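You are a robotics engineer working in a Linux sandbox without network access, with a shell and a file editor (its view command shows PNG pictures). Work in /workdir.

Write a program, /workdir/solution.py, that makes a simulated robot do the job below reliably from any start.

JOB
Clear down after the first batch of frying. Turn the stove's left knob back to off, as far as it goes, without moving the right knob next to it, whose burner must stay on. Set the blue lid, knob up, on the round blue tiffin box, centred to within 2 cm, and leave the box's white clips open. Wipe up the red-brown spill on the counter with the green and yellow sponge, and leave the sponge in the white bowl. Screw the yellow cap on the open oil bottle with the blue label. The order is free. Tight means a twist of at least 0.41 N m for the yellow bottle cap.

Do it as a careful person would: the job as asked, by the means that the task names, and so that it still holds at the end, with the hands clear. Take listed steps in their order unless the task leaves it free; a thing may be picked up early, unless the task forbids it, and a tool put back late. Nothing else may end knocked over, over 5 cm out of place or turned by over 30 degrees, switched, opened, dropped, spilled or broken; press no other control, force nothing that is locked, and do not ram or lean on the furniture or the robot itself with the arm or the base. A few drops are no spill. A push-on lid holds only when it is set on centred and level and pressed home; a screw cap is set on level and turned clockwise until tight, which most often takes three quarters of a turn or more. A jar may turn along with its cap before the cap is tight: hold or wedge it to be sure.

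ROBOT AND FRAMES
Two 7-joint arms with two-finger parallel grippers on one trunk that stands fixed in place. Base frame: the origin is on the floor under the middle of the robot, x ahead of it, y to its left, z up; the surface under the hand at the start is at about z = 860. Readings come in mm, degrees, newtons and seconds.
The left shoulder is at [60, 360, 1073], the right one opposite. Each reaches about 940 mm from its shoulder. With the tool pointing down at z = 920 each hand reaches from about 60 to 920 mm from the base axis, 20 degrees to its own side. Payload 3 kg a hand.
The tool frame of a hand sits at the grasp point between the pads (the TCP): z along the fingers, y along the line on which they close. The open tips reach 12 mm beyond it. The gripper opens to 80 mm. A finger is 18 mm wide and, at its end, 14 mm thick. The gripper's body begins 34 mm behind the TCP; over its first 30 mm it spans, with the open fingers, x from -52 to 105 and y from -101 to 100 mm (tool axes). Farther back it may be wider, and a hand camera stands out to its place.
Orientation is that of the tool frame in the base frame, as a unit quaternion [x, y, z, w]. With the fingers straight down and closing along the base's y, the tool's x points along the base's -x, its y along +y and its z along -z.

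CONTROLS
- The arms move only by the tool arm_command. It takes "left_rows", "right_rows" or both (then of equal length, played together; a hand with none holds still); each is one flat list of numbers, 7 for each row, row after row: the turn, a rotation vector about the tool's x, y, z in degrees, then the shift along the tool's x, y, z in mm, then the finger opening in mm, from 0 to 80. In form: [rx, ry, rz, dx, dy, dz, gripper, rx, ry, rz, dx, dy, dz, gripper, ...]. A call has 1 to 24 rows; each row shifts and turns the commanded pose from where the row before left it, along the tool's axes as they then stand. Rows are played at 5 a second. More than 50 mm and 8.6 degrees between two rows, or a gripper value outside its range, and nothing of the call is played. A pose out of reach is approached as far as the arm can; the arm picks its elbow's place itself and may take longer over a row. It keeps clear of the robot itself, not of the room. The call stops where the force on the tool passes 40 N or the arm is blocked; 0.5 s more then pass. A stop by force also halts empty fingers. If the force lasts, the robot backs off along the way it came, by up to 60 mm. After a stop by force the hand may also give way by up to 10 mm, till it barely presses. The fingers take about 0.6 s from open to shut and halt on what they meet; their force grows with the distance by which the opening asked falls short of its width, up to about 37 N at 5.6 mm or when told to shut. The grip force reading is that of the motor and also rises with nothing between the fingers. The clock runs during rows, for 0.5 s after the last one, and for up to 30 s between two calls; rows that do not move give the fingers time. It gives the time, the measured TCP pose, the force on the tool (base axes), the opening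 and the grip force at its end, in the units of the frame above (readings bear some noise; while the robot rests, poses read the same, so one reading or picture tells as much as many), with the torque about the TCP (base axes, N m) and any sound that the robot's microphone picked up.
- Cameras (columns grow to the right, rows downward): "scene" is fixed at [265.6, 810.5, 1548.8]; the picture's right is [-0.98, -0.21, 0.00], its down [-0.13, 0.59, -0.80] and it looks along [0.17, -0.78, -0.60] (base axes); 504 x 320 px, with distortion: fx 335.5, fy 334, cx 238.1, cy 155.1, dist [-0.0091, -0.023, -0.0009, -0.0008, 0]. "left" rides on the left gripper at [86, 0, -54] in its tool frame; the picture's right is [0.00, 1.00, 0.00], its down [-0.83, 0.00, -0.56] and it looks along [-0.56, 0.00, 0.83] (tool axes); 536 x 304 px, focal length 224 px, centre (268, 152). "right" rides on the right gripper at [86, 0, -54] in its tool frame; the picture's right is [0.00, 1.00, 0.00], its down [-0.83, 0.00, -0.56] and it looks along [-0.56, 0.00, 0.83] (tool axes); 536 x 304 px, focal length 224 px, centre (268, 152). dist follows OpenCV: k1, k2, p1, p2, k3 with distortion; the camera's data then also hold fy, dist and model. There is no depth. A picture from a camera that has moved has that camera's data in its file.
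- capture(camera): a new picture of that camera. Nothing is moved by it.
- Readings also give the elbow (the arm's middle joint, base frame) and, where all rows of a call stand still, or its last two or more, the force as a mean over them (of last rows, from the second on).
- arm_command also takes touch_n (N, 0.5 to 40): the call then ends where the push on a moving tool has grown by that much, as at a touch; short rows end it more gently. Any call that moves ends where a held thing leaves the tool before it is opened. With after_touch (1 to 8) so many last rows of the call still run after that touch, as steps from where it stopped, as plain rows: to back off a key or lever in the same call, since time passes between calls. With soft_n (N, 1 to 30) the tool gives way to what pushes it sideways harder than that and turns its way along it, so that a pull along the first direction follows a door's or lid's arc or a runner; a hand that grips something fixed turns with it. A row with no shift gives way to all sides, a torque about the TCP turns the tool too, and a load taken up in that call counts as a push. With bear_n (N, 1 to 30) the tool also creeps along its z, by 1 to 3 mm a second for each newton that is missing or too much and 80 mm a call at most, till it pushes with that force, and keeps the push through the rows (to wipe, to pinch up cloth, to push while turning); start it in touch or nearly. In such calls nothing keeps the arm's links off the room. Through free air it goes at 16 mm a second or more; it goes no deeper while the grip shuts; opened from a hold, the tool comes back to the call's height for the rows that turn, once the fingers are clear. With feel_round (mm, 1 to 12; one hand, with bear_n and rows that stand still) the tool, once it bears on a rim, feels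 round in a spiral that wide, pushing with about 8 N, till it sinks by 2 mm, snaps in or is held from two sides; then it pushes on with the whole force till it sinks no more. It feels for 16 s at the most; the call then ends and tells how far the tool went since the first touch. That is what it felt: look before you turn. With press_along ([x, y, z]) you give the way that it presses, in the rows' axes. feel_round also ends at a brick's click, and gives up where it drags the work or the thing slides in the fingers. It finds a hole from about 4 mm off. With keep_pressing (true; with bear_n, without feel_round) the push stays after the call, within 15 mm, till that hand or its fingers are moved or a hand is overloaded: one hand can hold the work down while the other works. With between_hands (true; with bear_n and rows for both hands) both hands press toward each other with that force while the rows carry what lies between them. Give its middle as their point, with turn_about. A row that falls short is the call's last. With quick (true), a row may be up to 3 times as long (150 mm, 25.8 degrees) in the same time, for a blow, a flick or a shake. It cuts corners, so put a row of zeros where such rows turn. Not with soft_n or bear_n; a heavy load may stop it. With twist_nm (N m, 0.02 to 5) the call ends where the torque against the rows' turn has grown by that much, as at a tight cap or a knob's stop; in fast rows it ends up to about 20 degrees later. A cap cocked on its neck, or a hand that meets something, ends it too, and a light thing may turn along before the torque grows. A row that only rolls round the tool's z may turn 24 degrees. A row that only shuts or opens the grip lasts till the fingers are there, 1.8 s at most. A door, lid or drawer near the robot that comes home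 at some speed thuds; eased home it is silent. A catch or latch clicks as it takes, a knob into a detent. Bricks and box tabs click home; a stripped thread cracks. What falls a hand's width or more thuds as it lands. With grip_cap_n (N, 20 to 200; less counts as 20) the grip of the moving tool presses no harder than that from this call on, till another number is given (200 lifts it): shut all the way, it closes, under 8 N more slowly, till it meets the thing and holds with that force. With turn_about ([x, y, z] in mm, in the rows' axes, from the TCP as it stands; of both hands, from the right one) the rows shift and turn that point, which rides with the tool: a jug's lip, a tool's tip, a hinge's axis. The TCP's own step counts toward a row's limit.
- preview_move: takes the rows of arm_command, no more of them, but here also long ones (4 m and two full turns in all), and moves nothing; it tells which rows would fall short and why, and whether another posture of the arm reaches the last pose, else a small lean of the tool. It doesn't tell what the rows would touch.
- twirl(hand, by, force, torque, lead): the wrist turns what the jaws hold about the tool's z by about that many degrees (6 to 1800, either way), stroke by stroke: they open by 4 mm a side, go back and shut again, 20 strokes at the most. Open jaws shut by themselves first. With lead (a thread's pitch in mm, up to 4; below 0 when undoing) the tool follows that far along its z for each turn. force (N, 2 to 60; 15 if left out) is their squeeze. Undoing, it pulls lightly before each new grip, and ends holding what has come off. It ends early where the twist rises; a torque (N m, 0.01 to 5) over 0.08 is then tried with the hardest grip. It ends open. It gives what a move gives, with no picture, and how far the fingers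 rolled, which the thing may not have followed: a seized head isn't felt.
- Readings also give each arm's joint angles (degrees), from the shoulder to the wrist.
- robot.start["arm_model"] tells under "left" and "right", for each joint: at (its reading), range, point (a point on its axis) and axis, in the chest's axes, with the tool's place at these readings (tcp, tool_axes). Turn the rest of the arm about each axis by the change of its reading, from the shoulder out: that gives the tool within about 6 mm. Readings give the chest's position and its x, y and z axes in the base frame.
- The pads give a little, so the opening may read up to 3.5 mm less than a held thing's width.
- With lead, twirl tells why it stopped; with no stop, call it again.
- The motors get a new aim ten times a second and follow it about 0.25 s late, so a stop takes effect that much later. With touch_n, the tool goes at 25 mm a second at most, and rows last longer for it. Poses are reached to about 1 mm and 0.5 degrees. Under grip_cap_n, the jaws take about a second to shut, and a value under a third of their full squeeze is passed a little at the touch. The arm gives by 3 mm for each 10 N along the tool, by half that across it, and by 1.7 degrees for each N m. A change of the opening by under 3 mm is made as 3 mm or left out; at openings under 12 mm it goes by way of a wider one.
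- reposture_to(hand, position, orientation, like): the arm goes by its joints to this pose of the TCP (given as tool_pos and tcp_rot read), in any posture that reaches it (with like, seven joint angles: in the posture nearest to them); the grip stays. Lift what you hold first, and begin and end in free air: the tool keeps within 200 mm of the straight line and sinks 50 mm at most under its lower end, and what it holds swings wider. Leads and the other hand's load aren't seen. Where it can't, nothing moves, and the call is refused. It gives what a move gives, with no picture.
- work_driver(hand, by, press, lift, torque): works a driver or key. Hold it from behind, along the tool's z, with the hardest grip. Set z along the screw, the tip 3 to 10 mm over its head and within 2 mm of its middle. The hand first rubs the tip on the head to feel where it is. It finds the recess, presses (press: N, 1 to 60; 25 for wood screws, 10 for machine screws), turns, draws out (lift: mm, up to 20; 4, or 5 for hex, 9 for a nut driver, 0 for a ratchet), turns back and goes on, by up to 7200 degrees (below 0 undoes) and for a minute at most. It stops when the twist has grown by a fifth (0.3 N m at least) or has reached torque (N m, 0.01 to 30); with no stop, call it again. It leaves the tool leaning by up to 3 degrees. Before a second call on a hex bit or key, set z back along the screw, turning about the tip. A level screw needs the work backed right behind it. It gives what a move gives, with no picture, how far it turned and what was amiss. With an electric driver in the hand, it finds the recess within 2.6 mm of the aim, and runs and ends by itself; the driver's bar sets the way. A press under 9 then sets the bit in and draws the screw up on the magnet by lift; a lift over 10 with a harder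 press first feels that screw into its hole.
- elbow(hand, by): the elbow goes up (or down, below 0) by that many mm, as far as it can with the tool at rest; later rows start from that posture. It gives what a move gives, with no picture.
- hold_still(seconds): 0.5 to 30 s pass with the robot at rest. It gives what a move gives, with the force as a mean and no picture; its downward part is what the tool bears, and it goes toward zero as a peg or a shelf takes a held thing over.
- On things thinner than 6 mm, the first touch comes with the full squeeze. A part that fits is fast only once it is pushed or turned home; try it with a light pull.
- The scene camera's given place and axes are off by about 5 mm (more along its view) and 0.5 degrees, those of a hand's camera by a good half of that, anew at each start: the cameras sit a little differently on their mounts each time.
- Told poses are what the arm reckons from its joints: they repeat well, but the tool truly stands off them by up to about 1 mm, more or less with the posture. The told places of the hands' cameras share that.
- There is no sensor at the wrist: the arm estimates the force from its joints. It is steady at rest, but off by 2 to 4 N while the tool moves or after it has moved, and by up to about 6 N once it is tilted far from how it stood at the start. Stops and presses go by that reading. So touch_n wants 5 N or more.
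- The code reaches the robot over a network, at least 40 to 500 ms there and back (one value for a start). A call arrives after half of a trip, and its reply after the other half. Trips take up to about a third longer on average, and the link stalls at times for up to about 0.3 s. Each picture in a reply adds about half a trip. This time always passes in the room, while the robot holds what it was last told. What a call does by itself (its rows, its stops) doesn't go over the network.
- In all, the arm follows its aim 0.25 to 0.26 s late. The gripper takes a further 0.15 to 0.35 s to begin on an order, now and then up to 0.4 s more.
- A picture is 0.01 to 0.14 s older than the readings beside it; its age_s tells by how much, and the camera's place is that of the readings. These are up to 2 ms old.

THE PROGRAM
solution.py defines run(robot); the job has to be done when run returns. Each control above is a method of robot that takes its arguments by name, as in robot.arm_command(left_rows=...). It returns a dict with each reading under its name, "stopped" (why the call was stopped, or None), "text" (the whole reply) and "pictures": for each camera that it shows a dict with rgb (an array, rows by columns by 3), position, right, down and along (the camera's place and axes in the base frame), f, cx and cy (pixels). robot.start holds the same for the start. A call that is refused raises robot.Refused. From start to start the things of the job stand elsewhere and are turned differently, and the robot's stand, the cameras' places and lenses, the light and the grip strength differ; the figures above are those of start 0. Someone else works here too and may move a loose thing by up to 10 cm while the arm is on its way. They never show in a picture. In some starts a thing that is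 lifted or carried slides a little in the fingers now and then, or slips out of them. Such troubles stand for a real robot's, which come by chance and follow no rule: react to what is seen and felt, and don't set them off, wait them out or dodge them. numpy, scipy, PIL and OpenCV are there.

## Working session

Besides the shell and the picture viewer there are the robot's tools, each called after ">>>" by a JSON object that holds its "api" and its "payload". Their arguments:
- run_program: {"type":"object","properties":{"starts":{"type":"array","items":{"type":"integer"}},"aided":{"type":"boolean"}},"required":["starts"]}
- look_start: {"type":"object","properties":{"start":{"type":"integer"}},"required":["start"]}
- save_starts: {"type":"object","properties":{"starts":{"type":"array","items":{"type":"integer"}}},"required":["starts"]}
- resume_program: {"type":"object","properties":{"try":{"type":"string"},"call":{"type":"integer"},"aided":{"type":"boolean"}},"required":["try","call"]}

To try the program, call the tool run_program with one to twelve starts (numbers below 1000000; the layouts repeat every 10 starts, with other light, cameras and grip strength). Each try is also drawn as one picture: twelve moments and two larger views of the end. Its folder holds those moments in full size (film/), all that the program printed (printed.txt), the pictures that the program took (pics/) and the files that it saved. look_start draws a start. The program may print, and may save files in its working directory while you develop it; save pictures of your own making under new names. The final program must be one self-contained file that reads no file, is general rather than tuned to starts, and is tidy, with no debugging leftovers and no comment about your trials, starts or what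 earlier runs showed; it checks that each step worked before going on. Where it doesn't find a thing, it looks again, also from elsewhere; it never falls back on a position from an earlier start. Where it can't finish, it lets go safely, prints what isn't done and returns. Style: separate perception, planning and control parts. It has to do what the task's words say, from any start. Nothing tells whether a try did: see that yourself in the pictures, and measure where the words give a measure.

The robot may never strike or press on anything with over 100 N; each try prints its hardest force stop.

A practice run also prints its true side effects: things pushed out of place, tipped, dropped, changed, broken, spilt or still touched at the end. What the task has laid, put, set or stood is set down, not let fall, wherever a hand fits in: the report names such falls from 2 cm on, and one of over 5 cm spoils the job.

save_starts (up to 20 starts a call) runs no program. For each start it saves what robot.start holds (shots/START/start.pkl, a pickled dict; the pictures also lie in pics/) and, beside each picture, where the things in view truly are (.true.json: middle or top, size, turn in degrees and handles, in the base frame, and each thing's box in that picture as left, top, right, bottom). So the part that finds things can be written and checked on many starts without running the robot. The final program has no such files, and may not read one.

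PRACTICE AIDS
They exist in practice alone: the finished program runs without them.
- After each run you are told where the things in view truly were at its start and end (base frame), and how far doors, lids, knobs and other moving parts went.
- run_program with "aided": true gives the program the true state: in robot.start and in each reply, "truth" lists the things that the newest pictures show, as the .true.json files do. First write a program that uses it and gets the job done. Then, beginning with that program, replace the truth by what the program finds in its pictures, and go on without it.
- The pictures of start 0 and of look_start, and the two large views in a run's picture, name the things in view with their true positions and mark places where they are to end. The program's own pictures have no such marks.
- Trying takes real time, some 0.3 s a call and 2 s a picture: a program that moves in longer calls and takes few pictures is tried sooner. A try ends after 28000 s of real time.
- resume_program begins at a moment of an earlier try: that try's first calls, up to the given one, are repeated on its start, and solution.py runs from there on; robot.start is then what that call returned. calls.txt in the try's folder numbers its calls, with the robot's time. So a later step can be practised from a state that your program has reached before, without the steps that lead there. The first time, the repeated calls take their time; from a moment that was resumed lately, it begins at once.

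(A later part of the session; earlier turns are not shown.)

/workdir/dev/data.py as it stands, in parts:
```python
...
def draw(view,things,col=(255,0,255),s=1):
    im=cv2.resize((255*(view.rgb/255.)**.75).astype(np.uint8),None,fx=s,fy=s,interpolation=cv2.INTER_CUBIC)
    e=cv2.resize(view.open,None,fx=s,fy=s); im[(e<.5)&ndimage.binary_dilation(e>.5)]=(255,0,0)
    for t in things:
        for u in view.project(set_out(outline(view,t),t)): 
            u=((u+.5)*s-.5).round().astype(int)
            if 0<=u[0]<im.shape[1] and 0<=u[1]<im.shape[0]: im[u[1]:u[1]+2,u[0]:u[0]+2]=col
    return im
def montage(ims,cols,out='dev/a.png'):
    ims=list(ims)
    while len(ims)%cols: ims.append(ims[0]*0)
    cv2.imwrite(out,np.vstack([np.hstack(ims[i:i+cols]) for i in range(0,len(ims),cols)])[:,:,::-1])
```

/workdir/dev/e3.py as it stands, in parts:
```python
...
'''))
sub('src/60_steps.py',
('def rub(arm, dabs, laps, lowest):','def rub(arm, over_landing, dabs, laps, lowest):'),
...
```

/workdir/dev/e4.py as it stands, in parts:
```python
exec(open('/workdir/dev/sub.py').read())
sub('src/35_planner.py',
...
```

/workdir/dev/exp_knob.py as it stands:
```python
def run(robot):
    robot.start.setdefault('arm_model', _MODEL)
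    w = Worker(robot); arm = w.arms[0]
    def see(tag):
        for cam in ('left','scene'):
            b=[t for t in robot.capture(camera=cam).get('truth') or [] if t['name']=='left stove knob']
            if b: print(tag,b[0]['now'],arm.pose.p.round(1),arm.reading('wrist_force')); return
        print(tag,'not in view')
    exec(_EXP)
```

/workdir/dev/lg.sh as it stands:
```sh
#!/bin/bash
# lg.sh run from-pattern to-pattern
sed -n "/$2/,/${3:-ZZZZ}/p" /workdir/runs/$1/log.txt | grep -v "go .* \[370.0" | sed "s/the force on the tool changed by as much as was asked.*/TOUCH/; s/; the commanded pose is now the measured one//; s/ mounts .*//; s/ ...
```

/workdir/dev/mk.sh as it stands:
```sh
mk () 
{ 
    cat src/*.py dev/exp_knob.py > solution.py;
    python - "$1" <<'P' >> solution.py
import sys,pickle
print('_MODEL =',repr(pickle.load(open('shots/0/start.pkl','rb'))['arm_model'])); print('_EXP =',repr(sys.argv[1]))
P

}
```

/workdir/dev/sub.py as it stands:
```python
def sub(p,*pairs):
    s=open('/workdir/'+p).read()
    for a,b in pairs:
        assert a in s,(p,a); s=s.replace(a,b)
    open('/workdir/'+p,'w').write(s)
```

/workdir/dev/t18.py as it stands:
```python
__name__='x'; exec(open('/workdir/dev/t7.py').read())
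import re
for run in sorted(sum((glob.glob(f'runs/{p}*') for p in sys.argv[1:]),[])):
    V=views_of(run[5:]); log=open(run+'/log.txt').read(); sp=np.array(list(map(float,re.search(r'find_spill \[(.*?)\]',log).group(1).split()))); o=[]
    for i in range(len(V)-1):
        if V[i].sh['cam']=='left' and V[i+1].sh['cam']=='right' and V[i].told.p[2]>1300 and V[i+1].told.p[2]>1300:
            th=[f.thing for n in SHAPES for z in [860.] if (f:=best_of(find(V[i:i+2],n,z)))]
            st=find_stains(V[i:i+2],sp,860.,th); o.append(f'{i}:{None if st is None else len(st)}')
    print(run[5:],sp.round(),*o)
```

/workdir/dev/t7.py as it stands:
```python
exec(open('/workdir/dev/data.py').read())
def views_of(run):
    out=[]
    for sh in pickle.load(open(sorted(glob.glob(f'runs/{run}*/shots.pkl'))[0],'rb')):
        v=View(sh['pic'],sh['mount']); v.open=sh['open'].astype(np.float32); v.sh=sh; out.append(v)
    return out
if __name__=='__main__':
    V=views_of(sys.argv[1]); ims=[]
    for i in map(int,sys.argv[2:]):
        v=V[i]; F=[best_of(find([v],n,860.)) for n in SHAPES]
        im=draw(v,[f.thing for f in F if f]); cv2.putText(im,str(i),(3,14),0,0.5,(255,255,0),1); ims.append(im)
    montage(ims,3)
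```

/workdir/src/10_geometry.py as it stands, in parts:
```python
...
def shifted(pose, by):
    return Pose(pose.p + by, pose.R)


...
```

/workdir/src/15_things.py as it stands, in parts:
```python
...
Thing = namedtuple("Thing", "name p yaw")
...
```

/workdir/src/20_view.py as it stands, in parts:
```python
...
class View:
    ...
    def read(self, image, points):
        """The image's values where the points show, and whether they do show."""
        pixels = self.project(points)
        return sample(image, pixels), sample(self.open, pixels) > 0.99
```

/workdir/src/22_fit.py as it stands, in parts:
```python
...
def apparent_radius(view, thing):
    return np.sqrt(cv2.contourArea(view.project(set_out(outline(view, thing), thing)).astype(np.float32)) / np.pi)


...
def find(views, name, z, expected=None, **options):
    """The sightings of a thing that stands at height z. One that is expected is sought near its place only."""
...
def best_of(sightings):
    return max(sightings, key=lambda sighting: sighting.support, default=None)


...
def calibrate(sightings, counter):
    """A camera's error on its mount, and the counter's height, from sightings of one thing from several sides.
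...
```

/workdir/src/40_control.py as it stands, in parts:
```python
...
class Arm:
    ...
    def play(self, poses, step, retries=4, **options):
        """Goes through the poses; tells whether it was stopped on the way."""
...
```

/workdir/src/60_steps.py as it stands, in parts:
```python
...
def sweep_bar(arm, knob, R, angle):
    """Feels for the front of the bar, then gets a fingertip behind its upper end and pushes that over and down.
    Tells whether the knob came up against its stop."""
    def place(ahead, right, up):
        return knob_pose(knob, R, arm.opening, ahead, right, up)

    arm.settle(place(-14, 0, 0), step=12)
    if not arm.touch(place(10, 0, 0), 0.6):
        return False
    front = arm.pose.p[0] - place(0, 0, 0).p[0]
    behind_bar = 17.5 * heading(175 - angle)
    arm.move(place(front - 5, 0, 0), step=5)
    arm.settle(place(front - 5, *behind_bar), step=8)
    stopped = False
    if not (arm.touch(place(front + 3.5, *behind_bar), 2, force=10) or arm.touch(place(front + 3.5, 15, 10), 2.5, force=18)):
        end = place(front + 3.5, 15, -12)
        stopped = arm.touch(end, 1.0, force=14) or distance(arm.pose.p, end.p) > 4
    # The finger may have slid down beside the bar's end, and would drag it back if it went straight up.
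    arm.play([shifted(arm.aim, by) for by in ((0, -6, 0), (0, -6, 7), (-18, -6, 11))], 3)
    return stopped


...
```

```bash
cd /workdir; python dev/t18.py 037; for s in 301 303 305 306; do echo == $s; grep -n -i "force\b\|FORCE" runs/037_start$s/log.txt | cut -c1-330 | head; done; W=200 dev/lg.sh 037_start311 "= set the lid" "ZZZ" | head -50
```

```text
037_start208 [500.  81.] 0:1894 16:1823 23:1819 25:1826 42:0 51:0
037_start301 [506.  29.] 0:2033 17:1987 23:2016 25:1996 36:0 49:0
037_start302 [501.  77.] 0:1953 17:1854 23:1861 25:1859 39:0 48:0
037_start303 [502.  78.] 0:2258 16:2003 22:2012 24:2014 38:0 47:17
037_start304 [502. -20.] 0:2075 16:1990 22:2001 24:2005 41:0 50:0
037_start305 [503.  29.] 0:1939 16:1923 22:1914 24:1910 35:0 48:0
037_start306 [501.  80.] 0:2008 16:1991 22:2009 24:1999 38:0 47:40
037_start307 [501.  81.] 0:1924 16:1861 22:1865 24:1873 38:0 51:0
037_start308 [501.  82.] 0:1887 16:1844 22:1846 24:1849 44:0 53:0
037_start309 [501.  81.] 0:1895 18:1887 24:1875 26:1880 40:0 49:0
037_start310 [498. -21.] 0:2032 16:1957 22:1968 24:1967 41:0 50:0
037_start311 [500.  28.] 0:2115 10:2101 20:2099 30:2117 39:2122 46:2122 48:2128 59:0 72:0
== 301
93:49 t90 arm_c l n16 {'touch_n': 6.0} [903.9, 102.4, 909.9] gap 80.0 0.0 F [-1.0, -2.0, 1.0] q [23, 61, -10, 61, -16, 18, 35] stopped in row 4 (left hand): the force on the tool changed by as much as was asked; the commanded pose now lies on the row's line, as far along as th
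98:54 t103 arm_c l n22 {'touch_n': 14} [905.5, 86.5, 908.8] gap 80.0 0.0 F [-6.0, -0.0, 4.0] q [24, 63, -10, 58, -15, 19, 35] stopped in row 22 (left hand): the force on the tool changed by as much as was asked; the commanded pose now lies on the row's line, as far along as t
211:124 t272 arm_c l n16 {'touch_n': 6.0} [331.3, 22.9, 877.1] gap 31.9 22.4 F [1.0, -1.0, 1.0] q [53, 3, -7, 148, 48, 34, -124] stopped in row 13 (left hand): the force on the tool changed by as much as was asked; the commanded pose now lies on the row's line, as far along as t
256:155 t329 arm_c r n24 {'touch_n': 6.0} [313.5, -170.1, 1076.8] gap 32.2 22.5 F [0.0, -2.0, 3.0] q [1, -50, 30, 155, 24, 72, -5] stopped in row 17 (right hand): the force on the tool changed by as much as was asked; the commanded pose now lies on the row's line, as far along as 
257:156 t333 arm_c r n4 {'bear_n': 10, 'feel_round': 6} [314.2, -172.8, 1067.6] gap 32.2 22.0 F [-0.0, -1.0, -1.0] q [2, -49, 30, 156, 24, 70, -5] the right tool went since the first touch: [0.6, -2.7, -8.9];stops so far: 1, the hardest at 40 N;stopped in row 4 (left hand): the force on the tool passed its limit at 40 N (the rea
261:160 t376 twirl r n0 {'by': 720, 'force': 20, 'lead': 3.5, 'torque': 0.65} [312.7, -172.8, 1065.2] gap 50.2 0.0 F [-1.0, -1.0, 1.0] q [23, -44, 11, 158, 9, 65, -29] stops so far: 1, the hardest at 40 N;fingers rolled: 354.0;strokes: 5;stopped: the twist at the wrist rose to the torque asked for
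318:198 t435 arm_c l n16 {'touch_n': 6.0} [571.8, 243.4, 973.9] gap 28.5 37.7 F [-1.0, -1.0, -0.0] q [24, 3, -11, 129, 0, 46, 12] stops so far: 1, the hardest at 40 N;stopped in row 11 (left hand): the force on the tool changed by as much as was asked; the commanded pose now lies on the row's line, as far along as t
== 303
90:47 t96 arm_c l n24 {'touch_n': 6.0} [906.9, 151.4, 908.5] gap 79.9 0.0 F [-1.0, -1.0, -0.0] q [19, 58, -8, 68, -7, 12, 20] stopped in row 24 (left hand): the force on the tool changed by as much as was asked; the commanded pose now lies on the row's line, as far along as t
96:53 t110 arm_c l n22 {'touch_n': 14} [907.5, 135.8, 907.5] gap 79.9 0.0 F [-6.0, -5.0, 1.0] q [20, 59, -8, 65, -7, 13, 21] stopped in row 21 (left hand): the force on the tool changed by as much as was asked; the commanded pose now lies on the row's line, as far along as t
97:54 t112 arm_c l n12  [908.3, 134.5, 908.3] gap 79.9 0.1 F [-1.0, -3.0, -0.0] q [20, 60, -9, 65, -7, 14, 21] stops so far: 1, the hardest at 40 N;stopped in row 3 (left hand): the force on the tool passed its limit at 40 N (the readings are from after the stop); the commanded pose is now the mea
254:160 t337 arm_c r n6 {'touch_n': 6.0} [414.7, -147.5, 1067.6] gap 32.6 22.9 F [1.0, -2.0, -1.0] q [41, -23, -10, 143, -4, 59, 34] stops so far: 1, the hardest at 40 N;stopped in row 4 (right hand): the force on the tool changed by as much as was asked; the commanded pose now lies on the row's line, as far along as t
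258:164 t379 twirl r n0 {'by': 720, 'force': 20, 'lead': 3.5, 'torque': 0.65} [413.3, -147.2, 1065.5] gap 50.0 0.1 F [0.0, -2.0, -1.0] q [26, -23, 4, 143, 2, 59, 34] stops so far: 1, the hardest at 40 N;fingers rolled: 362.0;strokes: 4;stopped: the twist at the wrist rose to the torque asked for
303:195 t434 arm_c l n16 {'touch_n': 6.0} [732.1, 314.1, 974.6] gap 28.5 30.1 F [-1.0, -1.0, 1.0] q [0, 27, 3, 95, -1, 57, 5] stops so far: 1, the hardest at 40 N;stopped in row 10 (left hand): the force on the tool changed by as much as was asked; the commanded pose now lies on the row's line, as far along as t
== 305
90:47 t82 arm_c l n24 {'touch_n': 6.0} [903.9, 103.6, 907.9] gap 79.9 0.0 F [-1.0, -0.0, -2.0] q [23, 61, -10, 61, -15, 17, 34] stopped in row 24 (left hand): the force on the tool changed by as much as was asked; the commanded pose now lies on the row's line, as far along as t
95:52 t94 arm_c l n22 {'touch_n': 14} [905.7, 86.6, 908.2] gap 79.9 0.0 F [-2.0, -2.0, -0.0] q [24, 63, -11, 58, -15, 18, 36] stopped in row 22 (left hand): the force on the tool changed by as much as was asked; the commanded pose now lies on the row's line, as far along as t
96:53 t95 arm_c l n12  [905.8, 86.2, 909.4] gap 79.9 0.0 F [-0.0, -1.0, -1.0] q [24, 63, -11, 58, -15, 19, 35] stops so far: 1, the hardest at 40 N;stopped in row 3 (left hand): the force on the tool passed its limit at 40 N (the readings are from after the stop); the commanded pose is now the mea
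212:127 t248 arm_c l n16 {'touch_n': 6.0} [350.6, 22.7, 876.2] gap 32.0 23.1 F [1.0, 1.0, 2.0] q [57, 3, -4, 151, 71, 16, -105] stops so far: 1, the hardest at 40 N;stopped in row 12 (left hand): the force on the tool changed by as much as was asked; the commanded pose now lies on the row's line, as far along as t
260:161 t304 arm_c r n6 {'touch_n': 6.0} [313.2, -169.2, 1066.2] gap 32.0 23.1 F [0.0, -0.0, 1.0] q [18, -44, 17, 157, 13, 66, 15] stops so far: 1, the hardest at 40 N;stopped in row 5 (right hand): the force on the tool changed by as much as was asked; the commanded pose now lies on the row's line, as far along as t
264:165 t346 twirl r n0 {'by': 720, 'force': 20, 'lead': 3.5, 'torque': 0.65} [314.6, -168.9, 1060.9] gap 50.0 0.0 F [1.0, 1.0, 1.0] q [9, -46, 25, 157, 19, 67, 23] stops so far: 1, the hardest at 40 N;fingers rolled: 371.0;strokes: 5;stopped: the twist at the wrist rose to the torque asked for
306:193 t395 arm_c l n16 {'touch_n': 6.0} [669.8, 267.1, 973.4] gap 28.6 39.2 F [-2.0, 3.0, 1.0] q [4, 29, 4, 89, 0, 81, 8] stops so far: 1, the hardest at 40 N;stopped in row 11 (left hand): the force on the tool changed by as much as was asked; the commanded pose now lies on the row's line, as far along as t
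== 306
90:47 t93 arm_c l n16 {'touch_n': 6.0} [904.1, 151.1, 912.3] gap 79.9 0.1 F [-2.0, -2.0, 1.0] q [20, 57, -9, 68, -14, 13, 30] stopped in row 7 (left hand): the force on the tool changed by as much as was asked; the commanded pose now lies on the row's line, as far along as th
96:53 t107 arm_c l n22 {'touch_n': 14} [906.1, 134.6, 909.4] gap 79.9 0.1 F [-4.0, -4.0, 4.0] q [21, 59, -10, 65, -14, 15, 31] stopped in row 21 (left hand): the force on the tool changed by as much as was asked; the commanded pose now lies on the row's line, as far along as t
97:54 t109 arm_c l n12  [906.5, 132.5, 908.4] gap 79.9 0.0 F [-2.0, -3.0, 1.0] q [21, 59, -10, 65, -14, 15, 31] stops so far: 1, the hardest at 40 N;stopped in row 3 (left hand): the force on the tool passed its limit at 40 N (the readings are from after the stop); the commanded pose is now the mea
178:106 t228 arm_c l n16 {'touch_n': 6.0} [372.8, 62.8, 884.3] gap 33.7 9.6 F [-1.0, 0.0, 4.0] q [34, 0, 8, 150, 0, 28, 34] stops so far: 1, the hardest at 40 N;stopped in row 14 (left hand): the force on the tool changed by as much as was asked; the commanded pose now lies on the row's line, as far along as t
258:160 t327 arm_c r n24 {'touch_n': 6.0} [474.3, -109.1, 1077.6] gap 32.3 20.1 F [0.0, 0.0, 0.0] q [37, -10, -5, 129, -1, 61, 32] stops so far: 1, the hardest at 40 N;stopped in row 19 (right hand): the force on the tool changed by as much as was asked; the commanded pose now lies on the row's line, as far along as 
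262:164 t375 twirl r n0 {'by': 720, 'force': 20, 'lead': 3.5, 'torque': 0.65} [474.5, -112.5, 1064.4] gap 49.8 0.0 F [0.0, -1.0, 1.0] q [25, -10, 5, 131, 1, 58, 35] stops so far: 1, the hardest at 40 N;fingers rolled: 363.0;strokes: 4;stopped: the twist at the wrist rose to the torque asked for
304:193 t425 arm_c l n16 {'touch_n': 6.0} [517.7, 250.5, 979.5] gap 28.4 33.6 F [2.0, -0.0, 2.0] q [15, 4, 0, 124, -5, 70, -11] stops so far: 1, the hardest at 40 N;stopped in row 6 (left hand): the force on the tool changed by as much as was asked; the commanded pose now lies on the row's line, as far along as th
===== set the lid on the box after call 220
221 t529 repos r n0  [370.1,-310.4,1289.8] gap 60.0 0.0 F [0,-0,-1] q [7,-32,0,116,1,108,8] 
222 t531 l n7  [316.2,-74.5,972.2] gap 79.6 0.1 F [0,0,-0] q [44,1,1,153,131,68,18] 
223 t532 l n4  [316.2,-74,1126] gap 79.6 0.0 F [-0,0,-2] q [45,-21,3,152,123,52,40] 
224 t536 repos l n0  [369.8,310.2,1290.2] gap 79.6 0.1 F [-0,1,0] q [8,-32,0,115,1,108,8] 
225 shot 72 left
226 shot 73 right
   note box [564,237.8,860] 61 
   note lid [314.2,204.9,860] 0 
   note bottle [317.4,-172.6,860] 0 
   go left merit 28 [564,237.8,1125] yaw 0 tilt 10 [12,-1,0,109,2,80,12]
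227 t541 repos l n0  [564.8,237.9,1124.9] gap 79.6 0.0 F [-0,0,0] q [9,0,2,109,2,81,12] 
228 shot 74 left
   note box [565.5,237.9,860] 61 
   go left merit 23 [314.9,204.9,892.8] yaw 0 tilt 10 [27,-39,0,145,4,82,26]
229 t547 repos l n0  [328.5,204.6,1125.2] gap 79.6 0.0 F [1,0,-0] q [27,-39,0,145,4,82,26] 
230 shot 75 left
   note lid [315.6,205.9,860] 0 
231 t550 l n7  [330.7,206.2,971] gap 59.6 0.0 F [-0,-0,1] q [27,-29,0,161,5,56,24] 
232 shot 76 left
   note lid [316.7,206.1,860] 0 
233 t552 l n2  [322.5,206.7,923.9] gap 59.6 0.1 F [0,0,2] q [27,-23,1,166,7,46,23] 
234 shot 77 left
   note lid [317.1,206.3,860] 0 
235 t553 l n1  [323.1,206.4,924.2] gap 59.6 0.1 F [-0,0,1] q [27,-23,1,165,6,46,23] 
236 t556 l n9 {'touch_n': 10} [317.8,206.7,892.4] gap 59.6 0.1 F [-0,1,1] q [28,-18,1,167,8,39,22] 
237 t558 l n1 {'grip_cap_n': 200} [317.8,206.7,892.5] gap 28.8 36.4 F [0,1,1] q [28,-18,1,167,8,39,22] 
238 t560 l n4  [325,207.1,936.2] gap 28.8 36.2 F [-1,1,-0] q [27,-25,1,165,6,49,23] 
   go left merit 28 [566.2,237.8,973.5] yaw 0 tilt 10 [11,0,1,114,2,74,12]
239 t564 l n17  [566.4,238.1,1083.2] gap 28.8 35.8 F [1,1,-1] q [20,0,-7,114,2,75,12] 
240 shot 78 right
241 shot 79 left
   check_load True [-4.9,-0,32.1] -> [-3.5,-0,30.7] 
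242 t568 l n7  [567.1,238.6,985.4] gap 28.8 35.9 F [0,-0,1] q [19,6,-7,122,3,61,11] 
243 t568 l n1  [567,238.5,985.5] gap 28.8 36.2 F [0,-0,1] q [19,6,-7,122,3,61,11] 
244 t571 l n16 {'touch_n': 6.0} [567,237.8,978.1] gap 28.8 36.3 F [-1,-0,2] q [19,7,-7,122,3,60,11] stopped in row 7 (left hand): TOUCH
245 t572 l n1 {'grip_cap_n': 200.0} [567,237.8,978.1] gap 59.6 0.0 F [-0,-0,2] q [19,7,-7,122,3,60,11] 
246 t574 l n5  [576.9,237.8,1037.7] gap 59.6 0.2 F [-1,-0,0] q [19,4,-7,116,2,69,11] 
247 t575 l n2  [577.2,238,1087.1] gap 59.6 0.1 F [-1,-0,-1] q [19,2,-6,111,2,75,11] 
248 shot 80 left
   note lid [566.1,233,941] 0 
249 t577 r n1 {'grip_cap_n': 200.0} [369.9,-310.2,1289.9] gap 80.0 0.1 F [-0,-1,-1] q [7,-32,0,115,1,108,8] 
250 t578 l n1 {'grip_cap_n': 200.0} [577.1,237.9,1086.9] gap 79.6 0.0 F [-1,-0,-1] q [19,2,-6,111,2,75,11] 
251 t579 l n1  [577.3,237.9,1125.4] gap 79.6 0.0 F [-1,1,-1] q [19,1,-6,107,2,81,12] 
252 t581 repos l n0  [369.6,310,1289.8] gap 79.6 0.1 F [-0,-0,-0] q [7,-32,0,116,1,108,8] 
```

View /workdir/runs/037_start311/film.png

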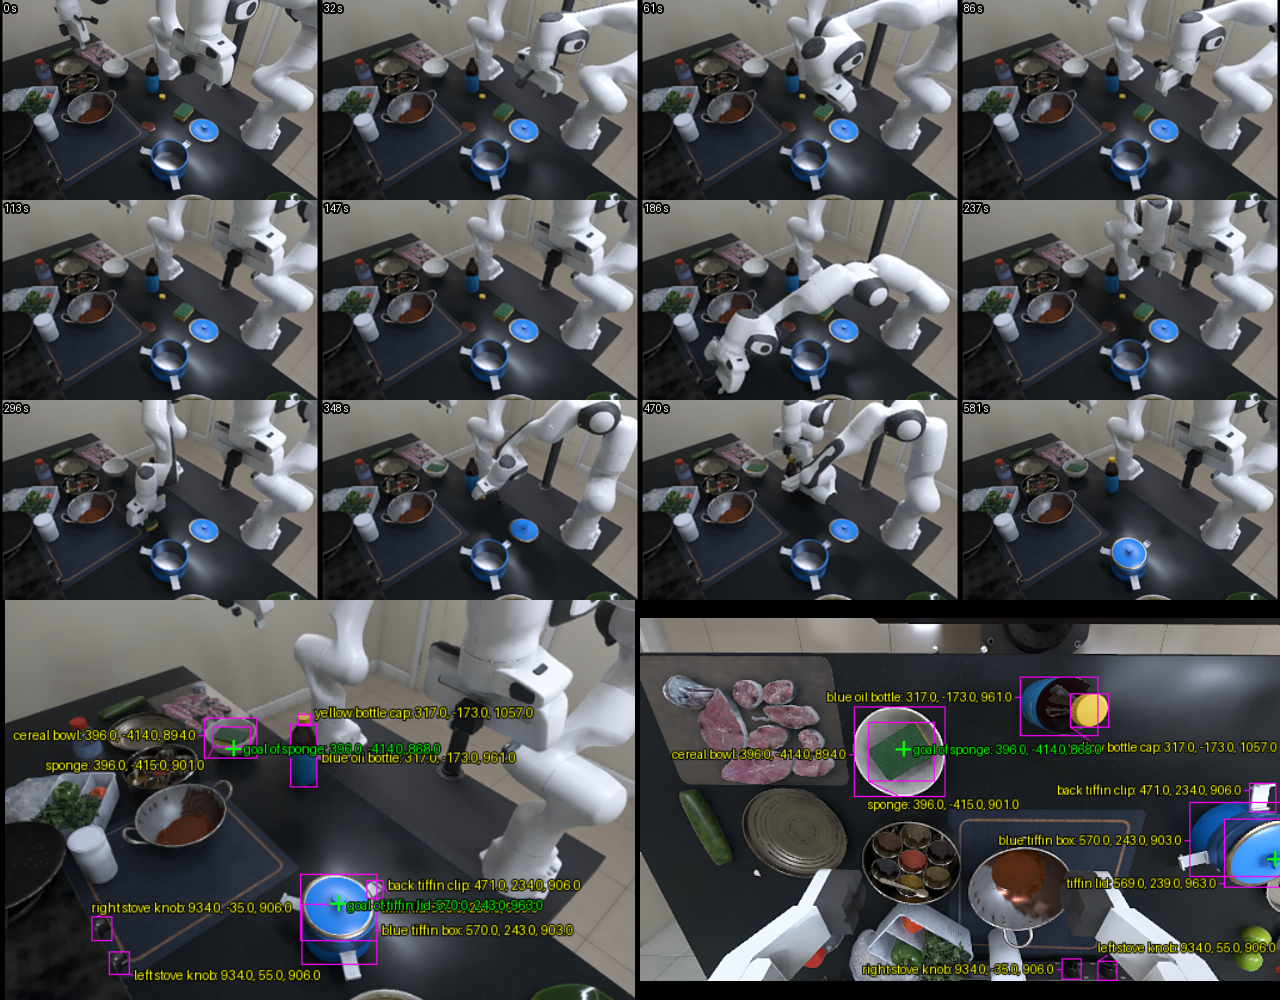

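```bash
cd /workdir && W=150 dev/lg.sh 037_start311 "= calib" "= turn" | grep -v "^[0-9]* t\|  go" | tr '\n' ';' | cut -c1-2500; echo; W=190 dev/lg.sh 037_start303 "= turn" "= wipe" | tail -15; source dev/mk.sh; mk "see('x')
for d in (-1.5*Y,-1.5*Y,-1.5*Y,-2*X,-2*X,-2*X,-4*X):
    arm.play([shifted(arm.aim,d)],4); arm.stay(2); see(str(d))"
```

```text
===== calibrate the hand cameras after call 0;3 shot 0 left;4 shot 1 right;   note box [563.5,238.6,860] 61 ;   note lid [313.8,205.3,860] 0 ;   note bottle [313.9,-170.5,860] 0 ;   note cap [314.3,-87.4,860] 0 ;   note sponge [312.1,68.7,860] 13 ;   note bowl [394.7,-410.4,860] 0 ;6 shot 2 left;8 shot 3 left;10 shot 4 left;12 shot 5 left;14 shot 6 left;16 shot 7 left;18 shot 8 left;20 shot 9 left;   calibrate ([3.21,2.04,1.08,-0.32,0.05,0.02],[863.06,1.09]);22 shot 10 left;23 shot 11 right;   note box [563.9,238,860] 61 ;   note lid [314,204.9,860] 0 ;   note bottle [313.9,-170.5,860] 0 ;   note cap [314.3,-88.1,860] 0 ;   note sponge [320.6,78.2,860] 13 ;   note bowl [394.8,-410.4,860] 0 ;   note lid [314,204.9,860] 0 ;25 shot 12 left;27 shot 13 left;29 shot 14 left;31 shot 15 left;33 shot 16 left;35 shot 17 left;37 shot 18 left;39 shot 19 left;   calibrate ([3.19,1.72,2.26,-0.3,0.06,0.02],[863.02,1.21]);41 shot 20 left;42 shot 21 right;   note box [564,238,860] 61 ;   note lid [314.3,205,860] 0 ;   note bottle [313.8,-170.3,860] 0 ;   note cap [314.2,-87.5,860] 0 ;   note sponge [312.3,68.4,860] 13 ;   note bowl [394.8,-410.4,860] 0 ;   note lid [314.3,205,860] 0 ;44 shot 22 left;46 shot 23 left;48 shot 24 left;50 shot 25 left;52 shot 26 left;54 shot 27 left;56 shot 28 left;58 shot 29 left;   calibrate ([2.9,2.07,1.35,-0.29,0.12,0.04],[862.84,1.18]);60 shot 30 left;61 shot 31 right;   note box [563.6,237.9,860] 61 ;   note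 lid [314,204.7,860] 0 ;   note bottle [313.8,-170.4,860] 0 ;   note cap [314.1,-87.9,860] 0 ;   note sponge [312,68.3,860] 13 ;   note bowl [394.8,-410.4,860] 0 ;   note lid [314,204.7,860] 0 ;63 shot 32 right;65 shot 33 right;67 shot 34 right;69 shot 35 right;71 shot 36 right;73 shot 37 right;75 shot 38 right;   calibrate ([-1.64,1.16,-2.51,-0.03,-0.18,0.01],[860.03,0.29]);===== turn the left knob off after call 76;

45 t89 l n9  [895.1,151.2,909.7] gap 79.9 0.1 F [-0,-1,-1] q [20,56,-9,73,-8,10,21] 
46 t90 l n1  [896.3,151.7,908.6] gap 79.9 0.0 F [-0,-1,-1] q [20,56,-9,72,-8,10,20] 
47 t96 l n24 {'touch_n': 6.0} [906.9,151.4,908.5] gap 79.9 0.0 F [-1,-1,-0] q [19,58,-8,68,-7,12,20] stopped in row 24 (left hand): TOUCH
48 t97 l n2  [902,152.1,908.3] gap 79.9 0.0 F [0,-1,-0] q [19,57,-9,70,-7,11,21] 
49 t99 l n3  [902.5,166,918.6] gap 79.9 0.1 F [1,-3,-0] q [18,55,-8,72,-7,11,19] 
50 t100 l n1  [901.8,166.1,919.7] gap 79.9 0.0 F [0,-2,-1] q [18,55,-8,72,-8,11,19] 
51 t102 l n5 {'touch_n': 10} [909.9,166.1,920.5] gap 79.9 0.1 F [2,-2,-2] q [18,57,-8,68,-7,13,19] 
52 t105 l n12 {'touch_n': 18} [909.9,137.1,920.7] gap 79.9 0.0 F [-0,-2,-1] q [20,59,-9,65,-7,15,21] 
53 t110 l n22 {'touch_n': 14} [907.5,135.8,907.5] gap 79.9 0.0 F [-6,-5,1] q [20,59,-8,65,-7,13,21] stopped in row 21 (left hand): TOUCH
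54 t112 l n12  [908.3,134.5,908.3] gap 79.9 0.1 F [-1,-3,-0] q [20,60,-9,65,-7,14,21] stops so far: 1,the hardest at 40 N;stopped in row 3 (left hand): the force on the tool passed its limit
55 t114 l n8  [813.7,141.4,968.8] gap 79.9 0.0 F [-1,-0,1] q [30,37,-16,98,-11,4,26] stops so far: 1,the hardest at 40 N
56 shot 21 left
   match_panel (0.66,array([946.        ,104.        ,906.23106062]))
   bar_angle 121.5
===== wipe up the spill after call 56
```

>>> {"api": "resume_program", "payload": {"try": "runs/037_start303", "call": 53, "aided": true}}

```text
start 303: the program ran to its end; ended at 133 s after 22 calls; force stops 0; side effects: sponge was laid on the spill, not wiped over it; picture: runs/038_start303/film.png
truly, at the start (base frame, mm): left stove knob middle [934.0, 105.0, 906.0], turned to 90.0 degrees (shut 0.0, open 170.0); tiffin lid middle [386.0, 390.0, 879.0], turned 142.0 degrees; blue tiffin box middle [730.0, 315.0, 903.0], turned 83.0 degrees; sponge middle [362.0, 72.0, 876.0]; blue oil bottle middle [412.0, -147.0, 961.0], turned -31.0 degrees; right stove knob middle [934.0, 15.0, 906.0], turned to 90.0 degrees (shut 0.0, open 170.0); back tiffin clip middle [645.0, 264.0, 906.0], turned to 100.0 degrees (shut 0.0, open 100.0); kadai pan middle [674.0, -140.0, 908.0], turned -90.0 degrees; salt jar lid middle [879.0, -156.0, 967.0], turned -90.0 degrees; mustard cup middle [602.0, -301.0, 885.0], turned -90.0 degrees; coriander cup middle [663.0, -311.0, 885.0], turned -90.0 degrees; spice spoon middle [687.0, -381.0, 907.0], turned -110.0 degrees; side tiffin clip middle [735.0, 414.0, 906.0], turned to 100.0 degrees (shut 0.0, open 100.0); blue work mat middle [734.0, -83.0, 861.0], turned -90.0 degrees; front tiffin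 clip middle [810.0, 255.0, 906.0], turned to 100.0 degrees (shut 0.0, open 100.0); chilli cup middle [624.0, -359.0, 885.0], turned -90.0 degrees
truly, at the end (base frame, mm): left stove knob middle [934.0, 105.0, 906.0], turned to -0.0 degrees (shut 0.0, open 170.0); tiffin lid middle [386.0, 390.0, 879.0], turned 142.0 degrees; blue tiffin box middle [730.0, 315.0, 903.0], turned 83.0 degrees; sponge middle [362.0, 72.0, 876.0]; mixing bowl top [410.0, -331.0, 868.0], turned 4.0 degrees; blue oil bottle middle [412.0, -147.0, 961.0], turned -31.0 degrees; right stove knob middle [934.0, 15.0, 906.0], turned to 90.0 degrees (shut 0.0, open 170.0); front tiffin clip middle [810.0, 255.0, 906.0], turned to 100.0 degrees (shut 0.0, open 100.0); left pan support middle [1078.0, 265.0, 952.0], turned -90.0 degrees; blue work mat middle [734.0, -83.0, 861.0], turned -90.0 degrees; back tiffin clip middle [645.0, 264.0, 906.0], turned to 100.0 degrees (shut 0.0, open 100.0); white salt jar middle [879.0, -156.0, 917.0], turned -90.0 degrees; salt jar lid middle [879.0, -156.0, 967.0], turned -90.0 degrees; side tiffin clip middle [735.0, 414.0, 906.0], turned to 100.0 degrees (shut 0.0, open 100.0); lime middle [850.0, 460.0, 883.0], turned -90.0 degrees; black tawa pan middle [1054.0, -101.0, 993.0], turned 75.0 degrees
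truly, parts that move: left stove knob turns from 0 (shut) to 170 (open) degrees: 90 at the start, -0 to 90 on the way, -0 at the end; right stove knob turns from 0 (shut) to 170 (open) degrees: 90 at the start, 90 to 90 on the way, 90 at the end; back tiffin clip turns from 0 (shut) to 100 (open) degrees: 100 at the start, 100 to 100 on the way, 100 at the end; side tiffin clip turns from 0 (shut) to 100 (open) degrees: 100 at the start, 100 to 100 on the way, 100 at the end; front tiffin clip turns from 0 (shut) to 100 (open) degrees: 100 at the start, 100 to 100 on the way, 100 at the end
x -0.0 [907.6 135.7 907.4] [-5.5, -5.2, 0.8]
[-0.  -1.5 -0. ] -0.0 [907.5 135.6 907.8] [-6.1, -3.3, 1.8]
[-0.  -1.5 -0. ] -0.0 [908.4 134.4 908.5] [-3.7, -1.8, 0.6]
[-0.  -1.5 -0. ] -0.0 [908.9 132.7 907.5] [-2.6, -2.0, 0.3]
[-2. -0. -0.] -0.0 [908.5 133.  907.3] [-0.7, -4.2, 1.0]
[-2. -0. -0.] -0.0 [905.2 132.3 907.7] [-0.4, -1.0, -1.1]
[-2. -0. -0.] -0.0 [903.3 133.  907.6] [-1.6, -0.8, -1.5]
[-4. -0. -0.] -0.0 [899.5 132.8 907.2] [0.2, -2.1, -1.5]
```

```bash
cd /workdir && source dev/mk.sh; mk "see('x')
arm.play([shifted(arm.aim, by) for by in ((-8, 0, 0), (-18, 0, 10))], 2); see('y')"; grep -n "n22" runs/037_start30[156]/log.txt | cut -c1-80
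```

```text
runs/037_start301/log.txt:98:54 t103 arm_c l n22 {'touch_n': 14} [905.5, 86.5, 9
runs/037_start305/log.txt:95:52 t94 arm_c l n22 {'touch_n': 14} [905.7, 86.6, 90
runs/037_start305/log.txt:300:188 t389 arm_c l n22  [668.5, 266.8, 1083.7] gap 2
runs/037_start306/log.txt:96:53 t107 arm_c l n22 {'touch_n': 14} [906.1, 134.6, 
runs/037_start306/log.txt:201:123 t261 arm_c r n22  [358.5, -343.7, 1007.1] gap 
```

>>> {"api": "resume_program", "payload": {"try": "runs/037_start303", "call": 53, "aided": true}}

```text
start 303: the program ran to its end; ended at 115 s after 3 calls; force stops 0; side effects: sponge was laid on the spill, not wiped over it; picture: runs/039_start303/film.png
truly, at the start (base frame, mm): left stove knob middle [934.0, 105.0, 906.0], turned to 90.0 degrees (shut 0.0, open 170.0); tiffin lid middle [386.0, 390.0, 879.0], turned 142.0 degrees; blue tiffin box middle [730.0, 315.0, 903.0], turned 83.0 degrees; sponge middle [362.0, 72.0, 876.0]; blue oil bottle middle [412.0, -147.0, 961.0], turned -31.0 degrees; right stove knob middle [934.0, 15.0, 906.0], turned to 90.0 degrees (shut 0.0, open 170.0); back tiffin clip middle [645.0, 264.0, 906.0], turned to 100.0 degrees (shut 0.0, open 100.0); kadai pan middle [674.0, -140.0, 908.0], turned -90.0 degrees; salt jar lid middle [879.0, -156.0, 967.0], turned -90.0 degrees; mustard cup middle [602.0, -301.0, 885.0], turned -90.0 degrees; coriander cup middle [663.0, -311.0, 885.0], turned -90.0 degrees; spice spoon middle [687.0, -381.0, 907.0], turned -110.0 degrees; side tiffin clip middle [735.0, 414.0, 906.0], turned to 100.0 degrees (shut 0.0, open 100.0); blue work mat middle [734.0, -83.0, 861.0], turned -90.0 degrees; front tiffin clip middle [810.0, 255.0, 906.0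], turned to 100.0 degrees (shut 0.0, open 100.0); chilli cup middle [624.0, -359.0, 885.0], turned -90.0 degrees
truly, at the end (base frame, mm): left stove knob middle [934.0, 105.0, 906.0], turned to -0.0 degrees (shut 0.0, open 170.0); tiffin lid middle [386.0, 390.0, 879.0], turned 142.0 degrees; blue tiffin box middle [730.0, 315.0, 903.0], turned 83.0 degrees; sponge middle [362.0, 72.0, 876.0]; mixing bowl top [410.0, -331.0, 868.0], turned 4.0 degrees; blue oil bottle middle [412.0, -147.0, 961.0], turned -31.0 degrees; right stove knob middle [934.0, 15.0, 906.0], turned to 90.0 degrees (shut 0.0, open 170.0); front tiffin clip middle [810.0, 255.0, 906.0], turned to 100.0 degrees (shut 0.0, open 100.0); left pan support middle [1078.0, 265.0, 952.0], turned -90.0 degrees; blue work mat middle [734.0, -83.0, 861.0], turned -90.0 degrees; back tiffin clip middle [645.0, 264.0, 906.0], turned to 100.0 degrees (shut 0.0, open 100.0); white salt jar middle [879.0, -156.0, 917.0], turned -90.0 degrees; salt jar lid middle [879.0, -156.0, 967.0], turned -90.0 degrees; side tiffin clip middle [735.0, 414.0, 906.0], turned to 100.0 degrees (shut 0.0, open 100.0); lime middle [850.0, 460.0, 883.0], turned -90.0 degrees; lime middle [925.0, 470.0, 883.0], turned -30.0 degrees
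truly, parts that move: left stove knob turns from 0 (shut) to 170 (open) degrees: 90 at the start, -0 to 90 on the way, -0 at the end; right stove knob turns from 0 (shut) to 170 (open) degrees: 90 at the start, 90 to 90 on the way, 90 at the end; back tiffin clip turns from 0 (shut) to 100 (open) degrees: 100 at the start, 100 to 100 on the way, 100 at the end; side tiffin clip turns from 0 (shut) to 100 (open) degrees: 100 at the start, 100 to 100 on the way, 100 at the end; front tiffin clip turns from 0 (shut) to 100 (open) degrees: 100 at the start, 100 to 100 on the way, 100 at the end
x -0.0 [907.6 135.7 907.4] [-5.5, -5.2, 0.8]
y -0.0 [890.8 136.9 918. ] [-0.4, -0.2, -1.7]
```

>>> {"api": "resume_program", "payload": {"try": "runs/037_start305", "call": 52, "aided": true}}

```text
start 305: the program ran to its end; ended at 97 s after 3 calls; force stops 0; side effects: sponge was laid on the spill, not wiped over it; picture: runs/040_start305/film.png
truly, at the start (base frame, mm): left stove knob middle [934.0, 55.0, 906.0], turned to 90.0 degrees (shut 0.0, open 170.0); tiffin lid middle [309.0, 357.0, 879.0], turned 19.0 degrees; blue tiffin box middle [668.0, 266.0, 903.0], turned -76.0 degrees; sponge middle [365.0, 98.0, 876.0]; blue oil bottle middle [314.0, -169.0, 961.0], turned -83.0 degrees; right stove knob middle [934.0, -35.0, 906.0], turned to 90.0 degrees (shut 0.0, open 170.0); front tiffin clip middle [572.0, 294.0, 906.0], turned to 100.0 degrees (shut 0.0, open 100.0); side tiffin clip middle [698.0, 171.0, 906.0], turned to 100.0 degrees (shut 0.0, open 100.0); back tiffin clip middle [730.0, 344.0, 906.0], turned to 100.0 degrees (shut 0.0, open 100.0); yellow bottle cap middle [320.0, -80.0, 868.0], turned -90.0 degrees; kadai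 pan middle [674.0, -190.0, 908.0], turned -90.0 degrees
truly, at the end (base frame, mm): left stove knob middle [934.0, 55.0, 906.0], turned to -0.0 degrees (shut 0.0, open 170.0); tiffin lid middle [309.0, 357.0, 879.0], turned 19.0 degrees; blue tiffin box middle [668.0, 266.0, 903.0], turned -76.0 degrees; sponge middle [365.0, 98.0, 876.0]; mixing bowl top [317.0, -397.0, 868.0], turned -38.0 degrees; blue oil bottle middle [314.0, -169.0, 961.0], turned -83.0 degrees; right stove knob middle [934.0, -35.0, 906.0], turned to 90.0 degrees (shut 0.0, open 170.0); side tiffin clip middle [698.0, 171.0, 906.0], turned to 100.0 degrees (shut 0.0, open 100.0); left pan support middle [1078.0, 215.0, 952.0], turned -90.0 degrees; blue work mat middle [734.0, -133.0, 861.0], turned -90.0 degrees; white salt jar middle [879.0, -206.0, 917.0], turned -90.0 degrees; salt jar lid middle [879.0, -206.0, 967.0], turned -90.0 degrees; back tiffin clip middle [730.0, 344.0, 906.0], turned to 100.0 degrees (shut 0.0, open 100.0); lime middle [850.0, 410.0, 883.0], turned -90.0 degrees; lime middle [925.0, 420.0, 883.0], turned -30.0 degrees; black tawa pan middle [1054.0, -151.0, 993.0], turned 75.0 degrees
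truly, parts that move: left stove knob turns from 0 (shut) to 170 (open) degrees: 90 at the start, -0 to 90 on the way, -0 at the end; right stove knob turns from 0 (shut) to 170 (open) degrees: 90 at the start, 90 to 90 on the way, 90 at the end; front tiffin clip turns from 0 (shut) to 100 (open) degrees: 100 at the start, 100 to 100 on the way, 100 at the end; side tiffin clip turns from 0 (shut) to 100 (open) degrees: 100 at the start, 100 to 100 on the way, 100 at the end; back tiffin clip turns from 0 (shut) to 100 (open) degrees: 100 at the start, 100 to 100 on the way, 100 at the end
x -0.0 [905.7  86.5 908.8] [-1.7, -1.6, -0.4]
y -0.0 [888.4  88.  919. ] [-0.3, 0.7, -0.3]
```

>>> {"api": "resume_program", "payload": {"try": "runs/033_start201", "call": 54, "aided": true}}

```text
start 201: the program ran to its end; ended at 111 s after 3 calls; force stops 0; side effects: sponge was laid on the spill, not wiped over it; picture: runs/041_start201/film.png
truly, at the start (base frame, mm): left stove knob middle [934.0, 55.0, 906.0], turned to 90.0 degrees (shut 0.0, open 170.0); tiffin lid middle [320.0, 211.0, 879.0], turned 171.0 degrees; blue tiffin box middle [570.0, 243.0, 903.0], turned 57.0 degrees; sponge middle [318.0, 76.0, 876.0]; mixing bowl top [396.0, -414.0, 868.0], turned 163.0 degrees; blue oil bottle middle [314.0, -173.0, 961.0], turned 41.0 degrees; right stove knob middle [934.0, -35.0, 906.0], turned to 90.0 degrees (shut 0.0, open 170.0); back tiffin clip middle [471.0, 235.0, 906.0], turned to 100.0 degrees (shut 0.0, open 100.0); front tiffin clip middle [615.0, 154.0, 906.0], turned to 100.0 degrees (shut 0.0, open 100.0); kadai pan middle [674.0, -190.0, 908.0], turned -90.0 degrees; side tiffin clip middle [619.0, 330.0, 906.0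], turned to 100.0 degrees (shut 0.0, open 100.0); mustard cup middle [602.0, -351.0, 885.0], turned -90.0 degrees; cumin cup middle [562.0, -400.0, 885.0], turned -90.0 degrees; coriander cup middle [663.0, -361.0, 885.0], turned -90.0 degrees; chilli cup middle [624.0, -409.0, 885.0], turned -90.0 degrees; round spice box middle [624.0, -409.0, 890.0], turned -90.0 degrees
truly, at the end (base frame, mm): left stove knob middle [934.0, 55.0, 906.0], turned to -0.0 degrees (shut 0.0, open 170.0); tiffin lid middle [320.0, 211.0, 879.0], turned 171.0 degrees; blue tiffin box middle [570.0, 243.0, 903.0], turned 57.0 degrees; sponge middle [318.0, 76.0, 876.0]; mixing bowl top [396.0, -414.0, 868.0], turned 163.0 degrees; blue oil bottle middle [314.0, -173.0, 961.0], turned 41.0 degrees; right stove knob middle [934.0, -35.0, 906.0], turned to 90.0 degrees (shut 0.0, open 170.0); left pan support middle [1078.0, 215.0, 952.0], turned -90.0 degrees; blue work mat middle [734.0, -133.0, 861.0], turned -90.0 degrees; front tiffin clip middle [615.0, 154.0, 906.0], turned to 100.0 degrees (shut 0.0, open 100.0); white salt jar middle [879.0, -206.0, 917.0], turned -90.0 degrees; salt jar lid middle [879.0, -206.0, 967.0], turned -90.0 degrees; lime middle [850.0, 410.0, 883.0], turned -90.0 degrees; black tawa pan middle [1054.0, -151.0, 993.0], turned 75.0 degrees; lime middle [925.0, 420.0, 883.0], turned -30.0 degrees; kadai pan middle [674.0, -190.0, 908.0], turned -90.0 degrees
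truly, parts that move: left stove knob turns from 0 (shut) to 170 (open) degrees: 90 at the start, -0 to 90 on the way, -0 at the end; right stove knob turns from 0 (shut) to 170 (open) degrees: 90 at the start, 90 to 90 on the way, 90 at the end; back tiffin clip turns from 0 (shut) to 100 (open) degrees: 100 at the start, 100 to 100 on the way, 100 at the end; front tiffin clip turns from 0 (shut) to 100 (open) degrees: 100 at the start, 100 to 100 on the way, 100 at the end; side tiffin clip turns from 0 (shut) to 100 (open) degrees: 100 at the start, 100 to 100 on the way, 100 at the end
x -0.0 [906.4  84.3 909.2] [-1.8, -2.1, 2.3]
y -0.0 [889.5  85.2 918.3] [2.0, -1.3, -1.6]
```

```bash
cd /workdir && python - <<'P'
exec(open('/workdir/dev/sub.py').read())
sub('src/60_steps.py',('''    # The finger may have slid down beside the bar's end, and would drag it back if it went straight up.
    arm.play([shifted(arm.aim, by) for by in ((0, -6, 0), (0, -6, 7), (-18, -6, 11))], 3)
''','''    # Drawn back along the knob's axis, the finger cannot drag the bar off its stop.
    arm.play([shifted(arm.aim, -8 * X), shifted(arm.aim, 10 * Z - 18 * X)], 2)
'''))
P
grep -h "   calibrate" runs/03[237]*/log.txt | sed 's/.*\], \[//' | tr -d '])' | awk -F', ' '{printf "%s/%s ", $1,$2}'; echo; cat dev/t7.py | head -40; python - <<'P'
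__name__='x'; exec(open('/workdir/dev/t7.py').read())
V=views_of('037_start311'); ims=[]; S=[]
t=Thing('lid',np.array([314,205,860.]),0.)
for i in range(2,10):
    s=best_of(find([V[i]],'lid',860.,t,any_height=True)); print(i,s and (s.thing.p.round(1),round(s.support,2), round(float(apparent_radius(V[i],s.thing)))))
    if s: S.append(s)
    ims.append(draw(V[i],[s.thing] if s else []))
print(calibrate(S,860.))
for k in range(len(S)): print(k,[np.round(x,2) for x in calibrate(S[:k]+S[k+1:],860.)])
montage(ims,2)
P
```

```text
861.92/0.35 860.86/0.24 860.71/0.61 859.74/0.32 860.99/0.55 860.7/0.28 861.14/0.29 861.09/0.3 861.01/0.52 860.19/0.27 860.02/0.43 860.14/0.28 861.44/0.5 860.15/0.24 860.92/0.33 860.28/0.28 861.16/0.43 860.04/0.24 861.08/0.39 860.18/0.26 861.28/0.6 860.83/0.25 861.02/0.44 859.92/0.26 860.99/0.34 860.08/0.23 860.49/0.36 860.02/0.28 861.62/0.69 860.52/0.31 861.53/0.45 860.04/0.22 860.03/0.5 859.81/0.23 860.22/0.39 860.0/0.28 860.73/0.46 861.21/0.27 861.65/0.51 861.14/0.23 860.94/0.3 860.73/0.23 861.49/0.62 861.17/0.28 860.44/0.42 859.53/0.31 861.82/0.67 861.55/0.27 861.84/0.48 860.61/0.24 860.45/0.4 860.94/0.56 860.97/0.42 860.46/0.42 861.46/0.4 859.83/0.26 863.06/1.09 863.02/1.21 862.84/1.18 860.03/0.29 
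exec(open('/workdir/dev/data.py').read())
def views_of(run):
    out=[]
    for sh in pickle.load(open(sorted(glob.glob(f'runs/{run}*/shots.pkl'))[0],'rb')):
        v=View(sh['pic'],sh['mount']); v.open=sh['open'].astype(np.float32); v.sh=sh; out.append(v)
    return out
if __name__=='__main__':
    V=views_of(sys.argv[1]); ims=[]
    for i in map(int,sys.argv[2:]):
        v=V[i]; F=[best_of(find([v],n,860.)) for n in SHAPES]
        im=draw(v,[f.thing for f in F if f]); cv2.putText(im,str(i),(3,14),0,0.5,(255,255,0),1); ims.append(im)
    montage(ims,3)
2 (array([322.8, 206.4, 858.4]), np.float64(1.0), 46)
3 (array([315.8, 208.6, 861.6]), np.float64(0.92), 38)
4 (array([314.8, 206.5, 862.5]), np.float64(1.0), 47)
5 (array([313.9, 206.2, 861.2]), np.float64(1.0), 34)
6 (array([315.3, 205.7, 862.4]), np.float64(1.0), 44)
7 (array([315.5, 214.2, 862.5]), np.float64(1.0), 48)
8 (array([322.4, 214. , 859.9]), np.float64(1.0), 48)
9 (array([321.2, 213.5, 858.6]), np.float64(0.98), 39)
(array([ 3.2,  2. ,  1.1, -0.3,  0.1,  0. ]), np.float64(863.0571245354133), np.float64(1.091506658768669))
0 [array([ 3. ,  1.3,  2.1, -0.3,  0.1,  0. ]), np.float64(862.94), np.float64(1.04)]
1 [array([ 3.2,  1.5,  2.3, -0.3,  0.1,  0. ]), np.float64(861.57), np.float64(0.37)]
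2 [array([ 3.1,  1.7,  0. , -0.4,  0.1,  0. ]), np.float64(863.1), np.float64(1.06)]
3 [array([ 3.5,  3.5,  2.8,  0. ,  0. , -0. ]), np.float64(863.07), np.float64(0.96)]
4 [array([ 3.1,  2.6, -0.3, -0.4,  0.1,  0. ]), np.float64(864.38), np.float64(0.93)]
5 [array([ 3.2,  2. ,  0.1, -0.4,  0.1,  0. ]), np.float64(863.04), np.float64(1.09)]
6 [array([ 3.1,  2. ,  1.7, -0.3,  0.1,  0. ]), np.float64(863.26), np.float64(1.08)]
7 [array([ 3.2,  2.1,  0.9, -0.3,  0.1,  0. ]), np.float64(863.21), np.float64(1.07)]
```

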